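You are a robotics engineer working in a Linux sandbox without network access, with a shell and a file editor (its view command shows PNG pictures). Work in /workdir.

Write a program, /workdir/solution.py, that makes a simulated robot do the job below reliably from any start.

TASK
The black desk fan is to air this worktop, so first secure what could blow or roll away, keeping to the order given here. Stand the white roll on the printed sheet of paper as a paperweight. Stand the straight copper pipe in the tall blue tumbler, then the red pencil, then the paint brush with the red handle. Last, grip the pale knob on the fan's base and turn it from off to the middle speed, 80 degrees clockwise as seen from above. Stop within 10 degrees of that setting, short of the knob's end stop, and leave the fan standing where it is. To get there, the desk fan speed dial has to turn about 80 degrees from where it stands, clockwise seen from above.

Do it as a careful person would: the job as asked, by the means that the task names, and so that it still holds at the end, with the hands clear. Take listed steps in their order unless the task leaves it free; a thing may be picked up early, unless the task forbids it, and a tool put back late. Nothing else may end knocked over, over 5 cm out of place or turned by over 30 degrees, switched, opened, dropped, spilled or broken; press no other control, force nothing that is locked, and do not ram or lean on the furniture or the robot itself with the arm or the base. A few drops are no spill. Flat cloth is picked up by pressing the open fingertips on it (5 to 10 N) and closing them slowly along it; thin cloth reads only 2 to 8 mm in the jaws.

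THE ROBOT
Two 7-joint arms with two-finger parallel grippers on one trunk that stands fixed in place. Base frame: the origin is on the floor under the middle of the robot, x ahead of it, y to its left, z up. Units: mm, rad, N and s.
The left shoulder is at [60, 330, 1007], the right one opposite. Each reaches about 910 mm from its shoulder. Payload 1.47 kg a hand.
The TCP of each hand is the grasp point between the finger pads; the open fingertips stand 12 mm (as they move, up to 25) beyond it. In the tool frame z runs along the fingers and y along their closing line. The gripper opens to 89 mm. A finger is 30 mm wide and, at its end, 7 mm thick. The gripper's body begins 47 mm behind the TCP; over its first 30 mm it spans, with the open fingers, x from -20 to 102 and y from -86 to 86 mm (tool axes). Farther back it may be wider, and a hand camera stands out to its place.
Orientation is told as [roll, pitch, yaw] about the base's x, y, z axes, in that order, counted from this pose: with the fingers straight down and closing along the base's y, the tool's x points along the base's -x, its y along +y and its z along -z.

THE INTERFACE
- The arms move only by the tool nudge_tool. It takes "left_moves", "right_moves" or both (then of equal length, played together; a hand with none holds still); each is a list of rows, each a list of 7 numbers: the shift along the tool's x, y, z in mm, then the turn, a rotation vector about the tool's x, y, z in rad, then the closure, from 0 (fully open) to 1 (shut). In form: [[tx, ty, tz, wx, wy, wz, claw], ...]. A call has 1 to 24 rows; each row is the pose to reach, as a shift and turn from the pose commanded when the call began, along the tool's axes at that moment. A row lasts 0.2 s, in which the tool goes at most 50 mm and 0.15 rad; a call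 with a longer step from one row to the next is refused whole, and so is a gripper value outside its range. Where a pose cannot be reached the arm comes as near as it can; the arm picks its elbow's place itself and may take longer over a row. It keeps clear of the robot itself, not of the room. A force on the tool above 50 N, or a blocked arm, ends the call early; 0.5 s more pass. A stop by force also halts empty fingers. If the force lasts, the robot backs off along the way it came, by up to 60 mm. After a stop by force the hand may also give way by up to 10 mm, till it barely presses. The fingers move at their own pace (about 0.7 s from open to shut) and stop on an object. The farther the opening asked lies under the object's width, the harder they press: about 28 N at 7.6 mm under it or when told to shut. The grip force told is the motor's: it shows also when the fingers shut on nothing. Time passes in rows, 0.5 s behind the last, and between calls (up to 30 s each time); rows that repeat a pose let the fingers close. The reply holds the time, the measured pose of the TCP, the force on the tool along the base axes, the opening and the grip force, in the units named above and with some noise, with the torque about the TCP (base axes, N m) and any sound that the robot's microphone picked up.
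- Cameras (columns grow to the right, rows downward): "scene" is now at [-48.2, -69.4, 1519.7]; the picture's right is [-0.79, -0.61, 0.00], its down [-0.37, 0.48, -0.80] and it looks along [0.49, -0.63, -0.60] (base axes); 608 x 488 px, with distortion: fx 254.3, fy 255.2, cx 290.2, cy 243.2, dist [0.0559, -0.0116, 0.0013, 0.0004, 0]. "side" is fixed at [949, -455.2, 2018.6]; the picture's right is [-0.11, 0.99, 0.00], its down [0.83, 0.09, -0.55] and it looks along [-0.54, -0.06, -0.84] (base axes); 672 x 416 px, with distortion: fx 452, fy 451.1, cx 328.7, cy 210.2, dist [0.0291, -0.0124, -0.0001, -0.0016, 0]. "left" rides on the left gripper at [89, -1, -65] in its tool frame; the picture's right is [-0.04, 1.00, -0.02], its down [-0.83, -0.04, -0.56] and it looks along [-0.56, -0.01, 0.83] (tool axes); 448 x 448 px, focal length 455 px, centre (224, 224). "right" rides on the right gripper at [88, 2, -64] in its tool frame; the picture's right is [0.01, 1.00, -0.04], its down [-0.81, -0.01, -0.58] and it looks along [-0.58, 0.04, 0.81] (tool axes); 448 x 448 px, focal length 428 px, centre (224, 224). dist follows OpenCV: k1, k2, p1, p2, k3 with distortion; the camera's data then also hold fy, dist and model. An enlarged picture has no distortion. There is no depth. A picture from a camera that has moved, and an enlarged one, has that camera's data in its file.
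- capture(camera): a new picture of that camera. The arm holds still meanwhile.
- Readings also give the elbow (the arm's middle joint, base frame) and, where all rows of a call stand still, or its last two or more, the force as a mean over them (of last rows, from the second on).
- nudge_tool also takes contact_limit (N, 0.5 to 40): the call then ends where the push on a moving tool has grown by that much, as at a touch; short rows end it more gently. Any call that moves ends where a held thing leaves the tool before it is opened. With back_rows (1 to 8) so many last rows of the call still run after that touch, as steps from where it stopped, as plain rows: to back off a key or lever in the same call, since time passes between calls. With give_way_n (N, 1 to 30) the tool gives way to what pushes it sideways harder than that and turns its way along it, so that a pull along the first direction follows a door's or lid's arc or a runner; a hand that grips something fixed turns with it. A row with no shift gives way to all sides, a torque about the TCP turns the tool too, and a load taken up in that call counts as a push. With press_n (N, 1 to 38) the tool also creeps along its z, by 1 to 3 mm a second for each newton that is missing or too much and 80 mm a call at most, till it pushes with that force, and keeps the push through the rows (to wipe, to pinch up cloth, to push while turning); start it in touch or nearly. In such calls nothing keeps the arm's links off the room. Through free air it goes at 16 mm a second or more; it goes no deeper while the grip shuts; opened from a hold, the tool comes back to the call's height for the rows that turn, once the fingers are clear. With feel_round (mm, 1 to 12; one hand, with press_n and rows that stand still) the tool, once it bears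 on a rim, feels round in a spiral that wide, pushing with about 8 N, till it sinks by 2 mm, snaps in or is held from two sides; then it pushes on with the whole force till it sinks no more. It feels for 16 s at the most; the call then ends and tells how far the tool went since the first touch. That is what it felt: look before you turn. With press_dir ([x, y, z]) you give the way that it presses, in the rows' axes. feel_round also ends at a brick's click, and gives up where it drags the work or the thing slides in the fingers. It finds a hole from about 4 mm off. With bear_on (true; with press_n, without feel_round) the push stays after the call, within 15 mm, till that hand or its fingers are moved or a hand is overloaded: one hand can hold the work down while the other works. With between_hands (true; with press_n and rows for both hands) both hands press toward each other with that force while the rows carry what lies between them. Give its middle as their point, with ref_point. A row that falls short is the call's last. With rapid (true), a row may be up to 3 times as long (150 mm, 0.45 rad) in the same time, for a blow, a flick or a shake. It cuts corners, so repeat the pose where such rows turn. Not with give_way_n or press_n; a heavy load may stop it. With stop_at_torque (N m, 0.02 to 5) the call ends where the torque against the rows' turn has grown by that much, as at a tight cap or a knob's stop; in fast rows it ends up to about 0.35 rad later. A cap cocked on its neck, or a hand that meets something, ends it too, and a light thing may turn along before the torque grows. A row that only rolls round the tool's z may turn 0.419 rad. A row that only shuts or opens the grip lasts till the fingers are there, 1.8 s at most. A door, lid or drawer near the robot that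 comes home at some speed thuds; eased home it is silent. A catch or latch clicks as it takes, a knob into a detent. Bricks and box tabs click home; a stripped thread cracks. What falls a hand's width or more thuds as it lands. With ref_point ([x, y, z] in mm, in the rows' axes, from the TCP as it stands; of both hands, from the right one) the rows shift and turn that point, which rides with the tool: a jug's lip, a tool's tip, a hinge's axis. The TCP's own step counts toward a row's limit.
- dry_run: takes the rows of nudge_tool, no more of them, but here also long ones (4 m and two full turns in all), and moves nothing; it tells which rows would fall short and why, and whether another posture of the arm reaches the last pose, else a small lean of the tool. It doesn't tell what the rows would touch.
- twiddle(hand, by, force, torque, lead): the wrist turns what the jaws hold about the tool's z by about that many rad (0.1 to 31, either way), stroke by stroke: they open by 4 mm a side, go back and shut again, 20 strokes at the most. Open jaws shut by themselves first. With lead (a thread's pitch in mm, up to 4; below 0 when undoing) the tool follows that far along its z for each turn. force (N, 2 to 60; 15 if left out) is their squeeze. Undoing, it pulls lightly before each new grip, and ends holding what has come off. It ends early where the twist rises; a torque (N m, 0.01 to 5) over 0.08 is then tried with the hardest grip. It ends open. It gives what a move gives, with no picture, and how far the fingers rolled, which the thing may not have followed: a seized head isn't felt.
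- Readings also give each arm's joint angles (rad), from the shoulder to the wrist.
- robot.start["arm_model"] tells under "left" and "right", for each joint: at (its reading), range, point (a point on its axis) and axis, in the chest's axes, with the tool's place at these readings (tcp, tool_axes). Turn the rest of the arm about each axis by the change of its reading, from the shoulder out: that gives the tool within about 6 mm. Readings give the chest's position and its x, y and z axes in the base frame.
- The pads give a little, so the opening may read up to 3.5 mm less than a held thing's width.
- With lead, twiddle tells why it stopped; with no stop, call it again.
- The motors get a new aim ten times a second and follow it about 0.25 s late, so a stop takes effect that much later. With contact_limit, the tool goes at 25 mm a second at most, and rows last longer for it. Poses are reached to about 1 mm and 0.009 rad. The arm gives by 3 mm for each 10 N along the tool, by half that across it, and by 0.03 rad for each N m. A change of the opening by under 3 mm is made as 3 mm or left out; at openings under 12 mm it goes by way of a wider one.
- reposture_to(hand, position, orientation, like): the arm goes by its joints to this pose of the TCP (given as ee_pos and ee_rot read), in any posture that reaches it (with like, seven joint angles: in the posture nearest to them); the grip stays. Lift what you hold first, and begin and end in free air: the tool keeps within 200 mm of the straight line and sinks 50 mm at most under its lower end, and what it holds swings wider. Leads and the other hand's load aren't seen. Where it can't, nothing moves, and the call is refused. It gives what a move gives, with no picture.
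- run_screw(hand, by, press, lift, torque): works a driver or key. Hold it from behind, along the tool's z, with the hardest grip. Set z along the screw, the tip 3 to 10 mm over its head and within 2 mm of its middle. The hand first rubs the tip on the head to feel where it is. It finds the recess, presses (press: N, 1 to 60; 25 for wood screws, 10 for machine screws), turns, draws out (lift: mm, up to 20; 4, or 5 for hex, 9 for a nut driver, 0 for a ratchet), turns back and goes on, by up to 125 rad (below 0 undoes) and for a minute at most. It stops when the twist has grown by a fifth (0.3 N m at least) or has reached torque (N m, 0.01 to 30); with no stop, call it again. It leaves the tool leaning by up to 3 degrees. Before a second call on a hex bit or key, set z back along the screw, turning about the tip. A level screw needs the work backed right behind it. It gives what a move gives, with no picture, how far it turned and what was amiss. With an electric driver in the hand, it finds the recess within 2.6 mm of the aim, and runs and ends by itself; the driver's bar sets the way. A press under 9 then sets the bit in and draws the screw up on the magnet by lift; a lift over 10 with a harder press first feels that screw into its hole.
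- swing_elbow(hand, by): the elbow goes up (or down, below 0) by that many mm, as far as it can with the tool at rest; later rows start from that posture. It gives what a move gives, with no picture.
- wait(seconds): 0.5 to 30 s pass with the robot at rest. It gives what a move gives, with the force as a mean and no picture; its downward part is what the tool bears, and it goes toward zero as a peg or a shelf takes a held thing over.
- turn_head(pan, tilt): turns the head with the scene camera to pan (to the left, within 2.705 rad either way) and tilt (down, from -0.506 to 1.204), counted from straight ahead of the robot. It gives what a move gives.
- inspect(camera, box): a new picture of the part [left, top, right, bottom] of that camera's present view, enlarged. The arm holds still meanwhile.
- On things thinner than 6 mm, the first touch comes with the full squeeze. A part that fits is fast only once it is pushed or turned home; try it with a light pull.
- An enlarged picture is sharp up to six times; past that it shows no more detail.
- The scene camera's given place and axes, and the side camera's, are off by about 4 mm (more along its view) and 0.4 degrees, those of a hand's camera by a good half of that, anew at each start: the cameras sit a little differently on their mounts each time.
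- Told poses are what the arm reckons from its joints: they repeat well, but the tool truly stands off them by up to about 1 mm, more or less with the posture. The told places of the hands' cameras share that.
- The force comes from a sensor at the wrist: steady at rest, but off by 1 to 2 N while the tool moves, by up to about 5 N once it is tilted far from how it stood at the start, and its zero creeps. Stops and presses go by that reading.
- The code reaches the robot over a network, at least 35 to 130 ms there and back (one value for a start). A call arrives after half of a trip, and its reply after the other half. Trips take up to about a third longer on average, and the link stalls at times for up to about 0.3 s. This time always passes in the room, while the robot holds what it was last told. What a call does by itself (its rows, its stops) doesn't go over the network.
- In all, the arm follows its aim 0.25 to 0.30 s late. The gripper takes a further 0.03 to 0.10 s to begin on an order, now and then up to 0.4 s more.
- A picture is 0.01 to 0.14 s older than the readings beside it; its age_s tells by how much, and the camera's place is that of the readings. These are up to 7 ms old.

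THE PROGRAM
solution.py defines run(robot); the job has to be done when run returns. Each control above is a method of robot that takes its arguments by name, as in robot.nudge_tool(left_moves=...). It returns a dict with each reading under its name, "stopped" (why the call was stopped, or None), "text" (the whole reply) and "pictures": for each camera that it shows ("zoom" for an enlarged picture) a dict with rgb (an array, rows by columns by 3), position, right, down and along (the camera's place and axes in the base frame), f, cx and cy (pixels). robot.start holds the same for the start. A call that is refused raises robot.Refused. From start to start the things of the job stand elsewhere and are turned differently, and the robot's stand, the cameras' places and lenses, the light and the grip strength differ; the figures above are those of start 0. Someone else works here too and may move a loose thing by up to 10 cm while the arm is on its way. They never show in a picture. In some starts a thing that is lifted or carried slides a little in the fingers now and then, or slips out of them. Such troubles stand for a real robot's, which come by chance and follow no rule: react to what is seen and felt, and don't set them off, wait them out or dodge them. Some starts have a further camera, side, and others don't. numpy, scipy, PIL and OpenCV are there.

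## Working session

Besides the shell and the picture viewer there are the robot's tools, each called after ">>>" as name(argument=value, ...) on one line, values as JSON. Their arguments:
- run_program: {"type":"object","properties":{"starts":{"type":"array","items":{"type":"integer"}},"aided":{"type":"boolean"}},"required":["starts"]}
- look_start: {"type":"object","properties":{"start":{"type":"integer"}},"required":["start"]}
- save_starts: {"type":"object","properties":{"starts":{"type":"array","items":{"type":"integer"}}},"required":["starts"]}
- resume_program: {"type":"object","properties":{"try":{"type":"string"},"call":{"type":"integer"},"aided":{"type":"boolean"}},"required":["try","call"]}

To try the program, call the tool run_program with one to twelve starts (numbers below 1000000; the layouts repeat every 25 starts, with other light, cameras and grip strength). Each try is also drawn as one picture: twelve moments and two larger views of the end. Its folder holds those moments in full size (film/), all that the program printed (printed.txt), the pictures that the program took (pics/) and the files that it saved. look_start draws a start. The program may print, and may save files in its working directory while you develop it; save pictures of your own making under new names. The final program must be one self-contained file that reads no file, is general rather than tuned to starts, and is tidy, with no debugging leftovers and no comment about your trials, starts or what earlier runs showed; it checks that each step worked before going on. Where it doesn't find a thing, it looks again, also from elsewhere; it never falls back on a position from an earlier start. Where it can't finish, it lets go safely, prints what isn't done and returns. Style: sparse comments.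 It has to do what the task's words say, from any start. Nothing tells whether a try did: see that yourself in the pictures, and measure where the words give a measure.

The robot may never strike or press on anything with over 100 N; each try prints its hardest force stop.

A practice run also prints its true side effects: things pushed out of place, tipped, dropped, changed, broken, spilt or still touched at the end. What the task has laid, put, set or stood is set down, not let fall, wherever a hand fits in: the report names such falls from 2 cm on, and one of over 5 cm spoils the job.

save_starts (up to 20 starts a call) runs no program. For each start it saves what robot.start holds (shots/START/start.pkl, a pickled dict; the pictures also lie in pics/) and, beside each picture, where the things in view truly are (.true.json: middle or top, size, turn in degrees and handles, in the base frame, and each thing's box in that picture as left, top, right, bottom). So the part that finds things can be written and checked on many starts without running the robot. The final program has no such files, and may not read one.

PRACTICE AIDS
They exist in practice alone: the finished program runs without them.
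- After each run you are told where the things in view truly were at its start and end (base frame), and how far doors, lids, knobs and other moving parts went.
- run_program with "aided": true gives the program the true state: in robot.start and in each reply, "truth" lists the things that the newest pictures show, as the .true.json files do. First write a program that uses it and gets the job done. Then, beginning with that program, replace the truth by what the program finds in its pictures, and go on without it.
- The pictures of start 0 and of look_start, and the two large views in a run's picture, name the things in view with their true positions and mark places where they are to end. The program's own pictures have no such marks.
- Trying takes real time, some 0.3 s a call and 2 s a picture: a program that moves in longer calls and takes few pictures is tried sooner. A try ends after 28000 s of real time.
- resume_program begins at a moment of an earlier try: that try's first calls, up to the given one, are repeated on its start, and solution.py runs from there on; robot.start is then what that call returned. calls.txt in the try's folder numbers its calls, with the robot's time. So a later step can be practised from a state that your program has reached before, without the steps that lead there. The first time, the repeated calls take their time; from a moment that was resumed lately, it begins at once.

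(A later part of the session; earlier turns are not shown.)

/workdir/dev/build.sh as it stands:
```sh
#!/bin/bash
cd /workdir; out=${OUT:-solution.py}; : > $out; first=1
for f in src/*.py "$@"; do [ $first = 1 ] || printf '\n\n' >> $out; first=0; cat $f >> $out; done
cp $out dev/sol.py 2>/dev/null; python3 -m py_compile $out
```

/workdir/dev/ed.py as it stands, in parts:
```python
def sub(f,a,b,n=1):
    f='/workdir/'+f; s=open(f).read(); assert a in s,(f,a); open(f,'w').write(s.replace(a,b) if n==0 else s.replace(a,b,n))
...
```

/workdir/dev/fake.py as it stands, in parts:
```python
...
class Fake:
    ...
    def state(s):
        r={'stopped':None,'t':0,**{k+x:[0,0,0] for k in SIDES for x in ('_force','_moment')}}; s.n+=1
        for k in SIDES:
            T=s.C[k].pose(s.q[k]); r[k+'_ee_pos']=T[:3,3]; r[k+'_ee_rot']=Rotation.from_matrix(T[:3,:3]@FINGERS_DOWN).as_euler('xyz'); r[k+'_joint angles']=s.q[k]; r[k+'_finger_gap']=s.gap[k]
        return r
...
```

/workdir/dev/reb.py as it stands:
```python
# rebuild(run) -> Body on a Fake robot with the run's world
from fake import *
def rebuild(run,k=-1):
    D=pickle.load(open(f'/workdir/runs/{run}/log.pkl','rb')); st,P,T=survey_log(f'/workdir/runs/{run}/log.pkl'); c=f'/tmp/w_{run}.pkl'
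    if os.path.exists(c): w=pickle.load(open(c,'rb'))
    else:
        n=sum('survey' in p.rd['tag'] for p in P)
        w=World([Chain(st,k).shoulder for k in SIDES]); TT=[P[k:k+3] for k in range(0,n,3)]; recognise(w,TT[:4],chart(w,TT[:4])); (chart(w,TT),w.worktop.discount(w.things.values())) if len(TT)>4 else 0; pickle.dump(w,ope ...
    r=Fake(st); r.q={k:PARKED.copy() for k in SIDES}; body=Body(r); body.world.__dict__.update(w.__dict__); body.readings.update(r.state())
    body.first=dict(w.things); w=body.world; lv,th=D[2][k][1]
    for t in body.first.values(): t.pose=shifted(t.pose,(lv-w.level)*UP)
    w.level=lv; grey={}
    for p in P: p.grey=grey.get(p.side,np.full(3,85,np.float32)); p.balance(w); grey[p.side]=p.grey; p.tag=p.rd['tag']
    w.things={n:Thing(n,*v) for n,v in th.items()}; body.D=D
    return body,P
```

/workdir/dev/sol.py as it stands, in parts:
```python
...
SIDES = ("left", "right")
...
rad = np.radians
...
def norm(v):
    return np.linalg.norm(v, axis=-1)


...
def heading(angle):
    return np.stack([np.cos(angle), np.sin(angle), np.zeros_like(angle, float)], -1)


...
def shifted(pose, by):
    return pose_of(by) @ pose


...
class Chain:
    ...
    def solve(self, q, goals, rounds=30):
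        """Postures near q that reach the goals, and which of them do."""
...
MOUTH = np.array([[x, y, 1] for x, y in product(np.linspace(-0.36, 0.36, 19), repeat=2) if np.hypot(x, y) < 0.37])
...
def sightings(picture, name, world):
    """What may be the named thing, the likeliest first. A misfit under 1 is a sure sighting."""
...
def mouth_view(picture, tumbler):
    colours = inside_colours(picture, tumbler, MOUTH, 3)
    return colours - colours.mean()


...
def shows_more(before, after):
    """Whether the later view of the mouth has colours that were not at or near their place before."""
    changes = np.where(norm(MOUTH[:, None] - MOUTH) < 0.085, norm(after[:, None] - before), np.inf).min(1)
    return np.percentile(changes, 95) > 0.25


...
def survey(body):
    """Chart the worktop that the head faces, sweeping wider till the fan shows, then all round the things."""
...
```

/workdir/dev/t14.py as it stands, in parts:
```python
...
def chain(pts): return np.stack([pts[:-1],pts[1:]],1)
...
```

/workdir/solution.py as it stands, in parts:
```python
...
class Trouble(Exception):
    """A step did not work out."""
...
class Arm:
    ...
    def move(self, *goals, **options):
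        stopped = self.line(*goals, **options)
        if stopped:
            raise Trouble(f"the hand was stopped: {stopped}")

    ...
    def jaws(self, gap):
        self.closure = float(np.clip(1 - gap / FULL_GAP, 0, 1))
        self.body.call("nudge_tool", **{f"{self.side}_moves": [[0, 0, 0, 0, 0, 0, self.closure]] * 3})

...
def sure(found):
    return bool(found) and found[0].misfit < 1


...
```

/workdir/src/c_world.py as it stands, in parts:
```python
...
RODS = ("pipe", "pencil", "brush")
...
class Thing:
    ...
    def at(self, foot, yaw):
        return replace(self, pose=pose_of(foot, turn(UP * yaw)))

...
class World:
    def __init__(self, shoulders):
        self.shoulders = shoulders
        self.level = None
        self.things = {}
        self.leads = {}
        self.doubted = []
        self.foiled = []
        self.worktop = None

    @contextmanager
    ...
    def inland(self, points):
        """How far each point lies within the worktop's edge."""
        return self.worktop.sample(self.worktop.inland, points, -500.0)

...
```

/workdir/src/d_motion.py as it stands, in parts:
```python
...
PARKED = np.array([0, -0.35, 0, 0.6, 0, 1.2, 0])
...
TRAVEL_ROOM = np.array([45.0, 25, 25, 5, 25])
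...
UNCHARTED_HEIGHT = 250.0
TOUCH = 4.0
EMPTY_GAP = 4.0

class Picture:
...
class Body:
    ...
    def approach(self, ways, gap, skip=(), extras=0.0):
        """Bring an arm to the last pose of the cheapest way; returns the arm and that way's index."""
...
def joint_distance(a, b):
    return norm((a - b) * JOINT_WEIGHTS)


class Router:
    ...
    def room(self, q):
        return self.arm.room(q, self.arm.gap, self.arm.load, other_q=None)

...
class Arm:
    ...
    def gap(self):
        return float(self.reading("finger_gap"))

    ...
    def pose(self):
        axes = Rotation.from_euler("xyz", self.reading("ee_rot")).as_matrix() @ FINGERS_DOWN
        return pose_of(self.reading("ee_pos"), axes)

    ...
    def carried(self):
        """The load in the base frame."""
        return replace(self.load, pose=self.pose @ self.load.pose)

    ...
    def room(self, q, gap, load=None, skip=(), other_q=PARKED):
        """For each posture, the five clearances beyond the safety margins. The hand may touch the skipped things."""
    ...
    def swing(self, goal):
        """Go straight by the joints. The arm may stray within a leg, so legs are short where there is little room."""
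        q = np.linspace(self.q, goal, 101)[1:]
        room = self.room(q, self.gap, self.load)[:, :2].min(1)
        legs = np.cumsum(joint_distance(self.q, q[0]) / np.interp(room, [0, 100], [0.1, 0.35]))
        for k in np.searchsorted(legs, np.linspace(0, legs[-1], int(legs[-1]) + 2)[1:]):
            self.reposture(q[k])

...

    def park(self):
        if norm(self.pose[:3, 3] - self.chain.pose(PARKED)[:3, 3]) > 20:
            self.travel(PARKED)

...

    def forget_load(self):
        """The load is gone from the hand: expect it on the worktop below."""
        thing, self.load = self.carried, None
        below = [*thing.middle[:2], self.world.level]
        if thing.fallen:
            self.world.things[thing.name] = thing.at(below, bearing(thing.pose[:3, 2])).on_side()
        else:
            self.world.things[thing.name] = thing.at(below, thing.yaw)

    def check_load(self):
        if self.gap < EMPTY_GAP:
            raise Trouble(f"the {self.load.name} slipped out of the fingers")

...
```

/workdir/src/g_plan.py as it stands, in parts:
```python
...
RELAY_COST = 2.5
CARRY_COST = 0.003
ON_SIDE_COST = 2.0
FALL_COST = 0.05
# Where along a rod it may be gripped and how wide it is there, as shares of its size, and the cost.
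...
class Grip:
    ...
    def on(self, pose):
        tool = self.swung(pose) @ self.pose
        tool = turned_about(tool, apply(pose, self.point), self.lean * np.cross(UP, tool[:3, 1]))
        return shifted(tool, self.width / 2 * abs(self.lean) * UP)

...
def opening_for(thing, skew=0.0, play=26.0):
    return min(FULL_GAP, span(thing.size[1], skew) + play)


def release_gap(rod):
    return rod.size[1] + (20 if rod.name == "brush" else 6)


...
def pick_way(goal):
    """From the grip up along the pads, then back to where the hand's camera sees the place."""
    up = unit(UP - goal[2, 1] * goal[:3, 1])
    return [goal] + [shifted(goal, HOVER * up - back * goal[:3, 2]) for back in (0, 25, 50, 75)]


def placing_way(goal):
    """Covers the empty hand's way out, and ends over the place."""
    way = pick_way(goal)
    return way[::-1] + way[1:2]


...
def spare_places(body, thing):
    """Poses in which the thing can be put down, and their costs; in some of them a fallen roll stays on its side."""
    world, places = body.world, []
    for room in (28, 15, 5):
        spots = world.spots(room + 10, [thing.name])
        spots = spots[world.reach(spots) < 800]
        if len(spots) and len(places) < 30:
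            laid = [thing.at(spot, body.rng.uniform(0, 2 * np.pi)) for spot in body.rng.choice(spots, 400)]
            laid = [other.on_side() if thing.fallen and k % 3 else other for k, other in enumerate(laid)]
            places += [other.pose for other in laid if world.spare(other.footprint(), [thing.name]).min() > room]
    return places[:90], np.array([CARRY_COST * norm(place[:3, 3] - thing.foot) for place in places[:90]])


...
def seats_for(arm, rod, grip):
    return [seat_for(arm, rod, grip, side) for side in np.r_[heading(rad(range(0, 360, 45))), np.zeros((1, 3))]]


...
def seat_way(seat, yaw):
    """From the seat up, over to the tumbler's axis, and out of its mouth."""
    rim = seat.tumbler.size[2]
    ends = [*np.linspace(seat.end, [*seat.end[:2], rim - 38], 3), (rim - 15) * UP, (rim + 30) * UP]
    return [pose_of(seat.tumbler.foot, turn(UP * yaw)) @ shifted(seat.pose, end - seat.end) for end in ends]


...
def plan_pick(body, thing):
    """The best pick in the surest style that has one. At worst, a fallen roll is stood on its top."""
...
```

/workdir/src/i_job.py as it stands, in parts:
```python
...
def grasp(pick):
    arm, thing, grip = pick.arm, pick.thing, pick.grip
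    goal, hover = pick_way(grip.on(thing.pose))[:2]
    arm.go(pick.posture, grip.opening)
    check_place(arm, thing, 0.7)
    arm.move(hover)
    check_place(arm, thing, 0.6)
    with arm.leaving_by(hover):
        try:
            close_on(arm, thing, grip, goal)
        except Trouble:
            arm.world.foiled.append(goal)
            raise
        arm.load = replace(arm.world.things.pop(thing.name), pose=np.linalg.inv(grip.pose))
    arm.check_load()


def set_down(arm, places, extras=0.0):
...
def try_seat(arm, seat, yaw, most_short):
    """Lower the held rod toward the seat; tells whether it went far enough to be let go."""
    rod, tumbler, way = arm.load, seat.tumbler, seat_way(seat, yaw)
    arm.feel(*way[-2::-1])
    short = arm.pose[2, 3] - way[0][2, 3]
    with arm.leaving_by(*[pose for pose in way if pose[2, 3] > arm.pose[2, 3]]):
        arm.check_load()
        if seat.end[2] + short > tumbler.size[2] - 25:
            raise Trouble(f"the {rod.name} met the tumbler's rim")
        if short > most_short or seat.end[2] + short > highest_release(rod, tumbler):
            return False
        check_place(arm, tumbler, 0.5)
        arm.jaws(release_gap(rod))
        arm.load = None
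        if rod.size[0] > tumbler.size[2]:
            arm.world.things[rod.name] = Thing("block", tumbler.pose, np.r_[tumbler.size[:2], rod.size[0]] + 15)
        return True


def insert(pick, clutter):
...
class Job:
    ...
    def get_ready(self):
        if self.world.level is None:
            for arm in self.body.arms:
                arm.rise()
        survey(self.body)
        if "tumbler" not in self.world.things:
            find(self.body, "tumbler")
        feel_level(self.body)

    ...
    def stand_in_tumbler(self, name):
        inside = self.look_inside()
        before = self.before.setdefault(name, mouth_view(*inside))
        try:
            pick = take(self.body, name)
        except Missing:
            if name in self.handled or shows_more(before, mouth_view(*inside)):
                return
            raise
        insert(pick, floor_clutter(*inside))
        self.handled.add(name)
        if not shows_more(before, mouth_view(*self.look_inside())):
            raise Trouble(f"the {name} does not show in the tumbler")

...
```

```bash
cd /workdir && cp -r src /tmp/src_057 && cd dev && cat > t81.py <<'E'
from fake import *
w=World([np.array([60,330,1007.]),np.array([60,-330,1007.])]); w.level=922.; w.inland=lambda p:100
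V=[]
for n in(242,264):
    b=f'/workdir/runs/057_start556/pics/{n}_right'; d=json.load(open(b+'.json')); d['rgb']=cv2.imread(b+'.png')[...,::-1].copy(); p=Picture(d)
    p.grey=np.median(p.rgb[120:280,20:130].reshape(-1,3),0).astype(np.float32); t=sightings(p,'tumbler',w)[0].thing; print(t.foot,t.size); V.append(mouth_view(p,t))
print(shows_more(*V),np.percentile(np.where(norm(MOUTH[:,None]-MOUTH)<0.085,norm(V[1][:,None]-V[0]),np.inf).min(1),95))
E
python t81.py; cat ed.py; cd .. && python - <<'E'
import sys; sys.path.insert(0,'dev')
from ed import *
sub('src/c_world.py','''        self.foiled = []
''','''        self.foiled = []
        self.left_over_tumbler = {}
''')
sub('src/d_motion.py','''TOUCH = 4.0
''','''EDGE_MARGIN = 130.0
TOUCH = 4.0
''')
sub('src/d_motion.py','''    def forget_load(self):
        """The load is gone from the hand: expect it on the worktop below."""
        thing, self.load = self.carried, None
''','''    def unload(self):
        thing, tumbler, self.load = self.carried, self.world.things["tumbler"], None
        self.world.left_over_tumbler[thing.name] = norm((thing.middle - tumbler.foot)[:2]) < tumbler.size[0]
        return thing

    def forget_load(self):
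        """The load is gone from the hand: expect it on the worktop below."""
        thing = self.unload()
''')
sub('src/d_motion.py','''    def park(self):
''','''    def draw_inland(self):
        """Bring a load that hangs near the worktop's edge away from it, on the level."""
        shifts = np.concatenate([far * heading(rad(range(0, 360, 30))) for far in (40, 80, 120)])
        now, then = self.world.inland(self.carried.middle), self.world.inland(self.carried.middle + shifts)
        goals, reached = self.chain.solve([self.q] * len(shifts), [shifted(self.pose, shift) for shift in shifts], 8)
        gains = (np.minimum(then, EDGE_MARGIN) - now - 0.4 * norm(shifts)) * reached
        wanted = np.minimum(self.room(self.q[None], self.gap, self.load) - 1, TRAVEL_ROOM)
        for goal in goals[np.argsort(-gains)[:(gains > 0).sum()]]:
            if (self.room(np.linspace(self.q, goal, 20), self.gap, self.load) >= wanted).all():
                self.swing(goal)
                return

    def park(self):
''')
sub('src/i_job.py','''        arm.load = replace(arm.world.things.pop(thing.name), pose=np.linalg.inv(grip.pose))
    arm.check_load()
''','''        arm.load = replace(arm.world.things.pop(thing.name), pose=np.linalg.inv(grip.pose))
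    arm.check_load()
    arm.draw_inland()
''')
sub('src/i_job.py','''        arm.load = None
''','''        arm.unload()
''')
sub('src/i_job.py','''            if name in self.handled or shows_more(before, mouth_view(*inside)):
                return
''','''            went_in = name in self.handled or shows_more(before, mouth_view(*inside))
            if went_in and self.world.left_over_tumbler.get(name):
                return
''')
sub('src/g_plan.py','''    return places[:90], np.array([CARRY_COST * norm(place[:3, 3] - thing.foot) for place in places[:90]])
''','''    feet = np.reshape([place[:3, 3] for place in places[:90]], (-1, 3))
    near_edge = np.maximum(0, EDGE_MARGIN - world.inland(feet))
    return places[:90], CARRY_COST * norm(feet - thing.foot) + EDGE_COST * near_edge
''')
sub('src/g_plan.py','''CARRY_COST = 0.003
''','''CARRY_COST = 0.003
EDGE_COST = 0.015
''')
E
dev/build.sh; cat > dev/t82.py <<'E'
from reb import *
def risk(body,arm,load,ways):
    q=np.concatenate([np.linspace(a,b,10) for s,a,b in ways if s==arm.side]); m=(arm.chain.pose(q)@np.r_[load.middle,1])[:,:3]
    i=body.world.inland(m); h=m[:,2]-body.world.level
    return np.minimum(1,.5*np.exp(-i/(.25*h))),i
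tot=np.zeros(4)
for run in sys.argv[1:]:
    body,P=rebuild(run); w=body.world; r=body.robot; base=dict(body.first); base['fan']=w.things['fan']
    if not all(n in base for n in('tumbler','sheet','roll')): print(run,'skip'); continue
    base['roll']=base['roll'].at(base['sheet'].foot,0); out=[]
    for name in RODS:
        if name not in base: continue
        w.things=dict(base); r.q={k:PARKED.copy() for k in SIDES}; body.readings.update(r.state()); th=base.pop(name)
        pick=plan_pick(body,th); arm=pick.arm; hover=pick_way(pick.grip.on(th.pose))[1]; q0=arm.chain.solve([pick.posture],hover)[0][0]
        load=replace(w.things.pop(name),pose=np.linalg.inv(pick.grip.pose)); res=[]
        if w.inland(th.foot)>=125: continue
        for new in(0,1):
            r.q[arm.side]=q0; r.gap[arm.side]=pick.grip.width; body.readings.update(r.state()); arm.load=load; r.way=[]; arm.trail=[]
            if new: arm.draw_inland(); got=w.inland(arm.carried.middle); dq=joint_distance(arm.q,q0)
            if pick.relay is None:
                opts=list(product(seats_for(arm,load,pick.grip)[::4],rad(range(0,360,20)))); body.approach({arm:[seat_way(*o) for o in opts]},release_gap(load),['tumbler'])
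            else: body.approach({arm:[placing_way(pick.relay@pick.grip.pose)]*4},opening_for(load))
            p,i=risk(body,arm,load,r.way); res+=[p.mean(),p[:30].mean()]; arm.load=None
        tot+=res; out.append(f"{name}{'R' if pick.relay is not None else ''} in {w.inland(th.foot):.0f}>{got:.0f} dq{dq:.1f} risk {res[0]:.2f}>{res[2]:.2f}")
    print(run,f"tum {w.inland(base['tumbler'].foot):.0f}",' | '.join(out),flush=True)
print(tot)
E
cd dev; (python t82.py $(ls ../runs | grep ^055) > /tmp/a.txt 2>&1 &  python t82.py $(ls ../runs | grep ^056) > /tmp/b.txt 2>&1; wait); cat /tmp/a.txt /tmp/b.txt
```

```text
[ 260.25 -686.08  922.  ] [ 75.51  75.51 186.23]
[ 259.84 -685.96  922.  ] [ 75.49  75.49 186.18]
True 0.4549723
def sub(f,a,b,n=1):
    f='/workdir/'+f; s=open(f).read(); assert a in s,(f,a); open(f,'w').write(s.replace(a,b) if n==0 else s.replace(a,b,n))
def cut(f,a,b,new):
    """replace from a up to (not including) b; b=None -> end"""
    f='/workdir/'+f; s=open(f).read(); i=s.index(a); j=len(s) if b is None else s.index(b,i); open(f,'w').write(s[:i]+new+s[j:])
055_start524 tum 98 pencil in 75>115 dq0.1 risk 0.06>0.07
055_start525 tum 191 pipe in 98>134 dq0.2 risk 0.02>0.01 | pencil in 92>131 dq0.2 risk 0.02>0.01
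055_start526 tum 75 pipe in 116>116 dq0.0 risk 0.08>0.02 | pencil in 112>141 dq0.1 risk 0.05>0.03
055_start527 tum 105 
055_start528 tum 112 pencil in 44>98 dq0.2 risk 0.07>0.03
055_start529 tum 165 pipe in 112>152 dq0.2 risk 0.02>0.01 | pencil in 74>114 dq0.2 risk 0.01>0.01
055_start530 tum 152 pencil in 104>141 dq0.1 risk 0.03>0.02 | brush in 109>135 dq0.2 risk 0.03>0.03
055_start531 tum 129 pencil in 63>138 dq0.4 risk 0.04>0.01
055_start532 skip
055_start533 tum 169 pencil in 105>105 dq0.0 risk 0.03>0.03
055_start534 tum 61 
055_start535 tum 129 pipe in 104>141 dq0.2 risk 0.01>0.02 | pencil in 7>84 dq0.3 risk 0.10>0.05
[0.58 0.34 0.35 0.07]
056_start532 skip
Traceback (most recent call last):
  File "/workdir/dev/t82.py", line 14, in <module>
    pick=plan_pick(body,th); arm=pick.arm; hover=pick_way(pick.grip.on(th.pose))[1]; q0=arm.chain.solve([pick.posture],hover)[0][0]
  File "/workdir/dev/sol.py", line 1443, in plan_pick
    raise NoWay(f"no arm can take the {thing.name} to its place")
sol.NoWay: no arm can take the pipe to its place
```

```bash
cd /workdir/dev && cat > /tmp/t.py <<'E'
import sys; sys.path.insert(0,'/workdir/dev')
from reb import *
body,P=rebuild('056_start536')
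for n,t in body.first.items(): print(n,t.foot,t.size)
print({n:t.foot for n,t in body.world.things.items()})
E
python /tmp/t.py; grep "== find\|== plan\|== survey" ../runs/056_start536/log.txt | cut -c1-420 | head -12
```

```text
roll [811.38 392.1  921.62] [71.04 71.04 95.61]
sheet [806.93  36.33 921.62] [217.2  153.82   0.5 ]
tumbler [ 928.24 -562.45  921.62] [ 92.13  92.13 140.85]
pipe [507.63 295.21 921.62] [123.81  15.14  14.  ]
brush [815.27 278.37 921.62] [214.43  49.47  17.  ]
fan [ 572.81 -238.35  921.62] [408.49 408.49 408.49]
knob [ 572.81 -238.35  959.01] [33.09 33.09 26.8 ]
{'sheet': array([807.59,  38.69, 921.62]), 'tumbler': array([490.56,   6.81, 921.62]), 'fan': array([ 575.56, -238.73,  921.62]), 'knob': array([ 575.56, -238.73,  958.75]), 'roll': array([804.03,  40.98, 923.45]), 'brush': array([489.75,   5.32, 921.62])}
== survey [] 922.5 roll [811.4 392.1 922.5] yaw 0 [71.  71.  95.6]  | sheet [806.9  36.3 922.5] yaw 164 [217.2 153.8   0.5]  | tumbler [ 928.2 -562.5  922.5] yaw 0 [ 92.1  92.1 140.8]  | pipe [507.6 295.2 922.5] yaw -132 [123.8  15.1  14. ]  | brush [815.3 278.4 922.5] yaw 12 [214.4  49.5  17. ]  | fan [ 572.8 -238.4  922.5] yaw 152 [408.5 408.5 408.5]  | knob [ 572.8 -238.4  959.9] yaw 152 [33.1 33.1 26.8]  cpu18
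== find ['sheet'] [807.3  37.4 921.6] yaw 164 [217.5 153.8   0.5]  cpu1
== find ['roll'] [815.2 393.2 921.6] yaw 0 [71.5 71.5 96.4]  cpu1
== plan_pick [] left tilt 50 u along 0 72 skew 0.0 open 89 cost 1.0  cpu2
== find ['roll'] [804.   41.  923.4] yaw -51 [71.5 71.5 96.4]  cpu5
== find ['sheet'] [807.6  38.7 921.6] yaw 164 [218.  153.7   0.5]  cpu1
== find ['tumbler'] [490.3   6.6 921.6] yaw 0 [ 75.8  75.8 183.3]  cpu2
== find ['pipe'] [510.8 295.6 921.6] yaw -131 [124.7  13.6  14. ]  cpu1
== plan_pick [] left tilt 15 u along -47 0 skew 0.0 open 40 cost 4.2  cpu3
== find ['tumbler'] [488.7   4.1 921.6] yaw 0 [ 76.3  76.3 188.3]  cpu1
== find ['tumbler'] [489.3   4.1 921.6] yaw 0 [ 76.2  76.2 187.9]  cpu1
== find ['pencil'] [475.   98.1 921.6] yaw -176 [133.8  13.6   7. ]  cpu1
```

```bash
cd /workdir && grep -n "^def recognise" -A28 src/f_vision.py; for r in runs/0{36,37,38,39,55,56}*/log.txt; do python - $r <<'E'
import sys,re,numpy as np
t=open(sys.argv[1]).read(); s=re.search(r"== survey.*?tumbler \[(.*?)\] yaw 0 \[(.*?)\]",t); f=re.search(r"== find \['tumbler'\] \[(.*?)\]",t)
A=lambda x:np.array(x.split(),float)
d=np.linalg.norm((A(s.group(1))-A(f.group(1)))[:2]) if s else -1
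if d>25 or d<0: print(sys.argv[1],round(d),s and s.group(2))
E
done
```

```text
305:def recognise(world, triples, points):
306-    pictures = [picture for triple in triples for picture in triple[::2]]
307-    pictures = [picture for picture in pictures if picture.balance(world)]
308-    for name in USUAL_SIZE:
309-        found = sorted((s for picture in pictures for s in sightings(picture, name, world)), key=lambda s: s.misfit)
310-        world.leads[name] = found
311-        if found and found[0].misfit < 2:
312-            world.things[name] = found[0].thing
313-    fan = fit_fan(points, world.level)
314-    if fan:
315-        world.things.update(fan=fan, knob=knob_of(fan))
316-    world.worktop.discount(world.things.values())
runs/055_start532/log.txt -1 None
runs/056_start532/log.txt -1 None
runs/056_start536/log.txt 718  92.1  92.1 140.8
```

```bash
cd /workdir/dev && sed -i "s/base\['fan'\]=w.things\['fan'\]/base['fan']=w.things['fan']; base['tumbler']=w.things['tumbler']; print('misfit',np.round([x.misfit for x in w.leads['tumbler'][:1]],2),end=' ')/" t82.py && (python t82.py $(ls ../runs | grep ^056 | head -6) > /tmp/a.txt 2>&1 &  python t82.py $(ls ../runs | grep ^056| tail -6) > /tmp/b.txt 2>&1; wait); cat /tmp/a.txt /tmp/b.txt; cat > /tmp/t.py <<'E'
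import sys; sys.path.insert(0,'/workdir/dev')
from reb import *
print([np.round([x.misfit for x in pickle.load(open(f,'rb')).leads['tumbler'][:1]],2).tolist() for f in sorted(glob.glob('/tmp/w_05[56]*.pkl'))])
E
python /tmp/t.py
```

```text
misfit [4.2] 056_start532 tum -47 pipe in 48>48 dq0.0 risk 0.32>0.24 | pencil in 44>124 dq0.3 risk 0.24>0.15
misfit [1.47] 056_start536 tum 52 pipe in 97>136 dq0.2 risk 0.04>0.09
misfit [0.3] 056_start537 tum 175 pencil in 93>93 dq0.0 risk 0.03>0.02
misfit [0.15] 056_start538 tum 212 
misfit [0.35] 056_start539 tum 195 pencil in 29>109 dq0.4 risk 0.02>0.01
misfit [0.13] 056_start540 tum 161 pipe in 62>132 dq0.1 risk 0.04>0.02
[0.68 0.26 0.53 0.12]
misfit [0.4] 056_start541 tum 142 pipe in 72>146 dq0.3 risk 0.03>0.02
misfit [0.33] 056_start542 tum 140 
misfit [0.37] 056_start543 tum 61 pipe in 87>127 dq0.2 risk 0.05>0.04
misfit [0.33] 056_start544 tum 202 pencil in 39>60 dq0.1 risk 0.04>0.03
misfit [0.49] 056_start545 tum 106 pipe in 70>144 dq0.3 risk 0.06>0.02 | pencil in 53>131 dq0.3 risk 0.10>0.05
misfit [0.48] 056_start546 tum 79 pipe in 117>117 dq0.0 risk 0.04>0.04 | pencil in 106>141 dq0.1 risk 0.07>0.03
[0.4  0.24 0.25 0.06]
[[0.22], [0.23], [0.25], [0.16], [0.22], [0.4], [0.3], [0.36], [4.49], [0.14], [0.45], [0.37], [4.2], [1.47], [0.3], [0.15], [0.35], [0.13], [0.4], [0.33], [0.37], [0.33], [0.49], [0.48]]
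```

```bash
cd /workdir && python - <<'E'
import sys; sys.path.insert(0,'dev')
from ed import *
sub('src/i_job.py','''        if "tumbler" not in self.world.things:
''','''        if not sure(self.world.leads["tumbler"]):
''')
E
cat > dev/x_lose.py <<'E'
_inland=Arm.draw_inland
def draw_inland(self):
    if self.load.name!='pencil': return _inland(self)
    self.move(shifted(self.pose,[-20,110,0])); self.jaws(40); raise Trouble('harness drop')
Arm.draw_inland=draw_inland
E
dev/build.sh dev/x_log.py dev/x_lose.py
```

```text
(no output)
```

>>> run_program(starts=[556], aided=true)

```text
start 556: the program ran to its end; ended at 604 s after 399 calls; force stops 0; side effects: pencil on the floor; picture: runs/060_start556/film.png
truly, at the start (base frame, mm): masking film roll middle [692.0, -634.0, 970.0], turned -61.0 degrees; delivery note middle [447.0, -887.0, 922.0], its own corners [[481.0, -759.0, 922.0], [338.0, -813.0, 922.0], [413.0, -1015.0, 922.0], [556.0, -962.0, 922.0]], 100% lying open; copper pipe offcut middle [397.0, -577.0, 929.0], turned -53.0 degrees; tall tumbler middle [260.0, -686.0, 1015.0], turned 4.0 degrees; carpenters pencil middle [428.0, -453.0, 926.0], turned 7.0 degrees; paint brush middle [604.0, -694.0, 931.0], turned -43.0 degrees; desk fan speed dial middle [96.0, -872.0, 971.0], turned to 0.0 degrees (shut 0.0, open 120.0); desk fan vanes middle [94.0, -902.0, 1195.0], turned to 0.0 degrees (shut 0.0, open 180.0); desk fan middle [92.0, -944.0, 1127.0], turned 177.0 degrees
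truly, at the end (base frame, mm): masking film roll middle [446.0, -887.0, 971.0], turned 179.0 degrees; delivery note middle [446.0, -887.0, 922.0], its own corners [[478.0, -759.0, 922.0], [336.0, -814.0, 922.0], [414.0, -1016.0, 922.0], [556.0, -961.0, 922.0]], 100% lying open; copper pipe offcut middle [248.0, -707.0, 988.0], turned 61.0 degrees; tall tumbler middle [260.0, -686.0, 1015.0], turned 4.0 degrees; carpenters pencil middle [-45.0, -309.0, -1.0], turned -29.0 degrees; paint brush middle [604.0, -694.0, 931.0], turned -43.0 degrees; desk fan speed dial middle [96.0, -872.0, 971.0], turned to 0.0 degrees (shut 0.0, open 120.0)
truly, parts that move: desk fan speed dial turns from 0 (shut) to 120 (open) degrees: 0 at the start, 0 to 0 on the way, 0 at the end; desk fan vanes turns from 0 (shut) to 180 (open) degrees: 0 at the start, 0 to 0 on the way, 0 at the end
Stopped because the pencil is nowhere to be seen. Not done: stand the pencil in the tumbler, stand the brush in the tumbler, turn the knob to the middle speed.
```

```bash
cd /workdir && dev/build.sh dev/x_log.py
```

```text
(no output)
```

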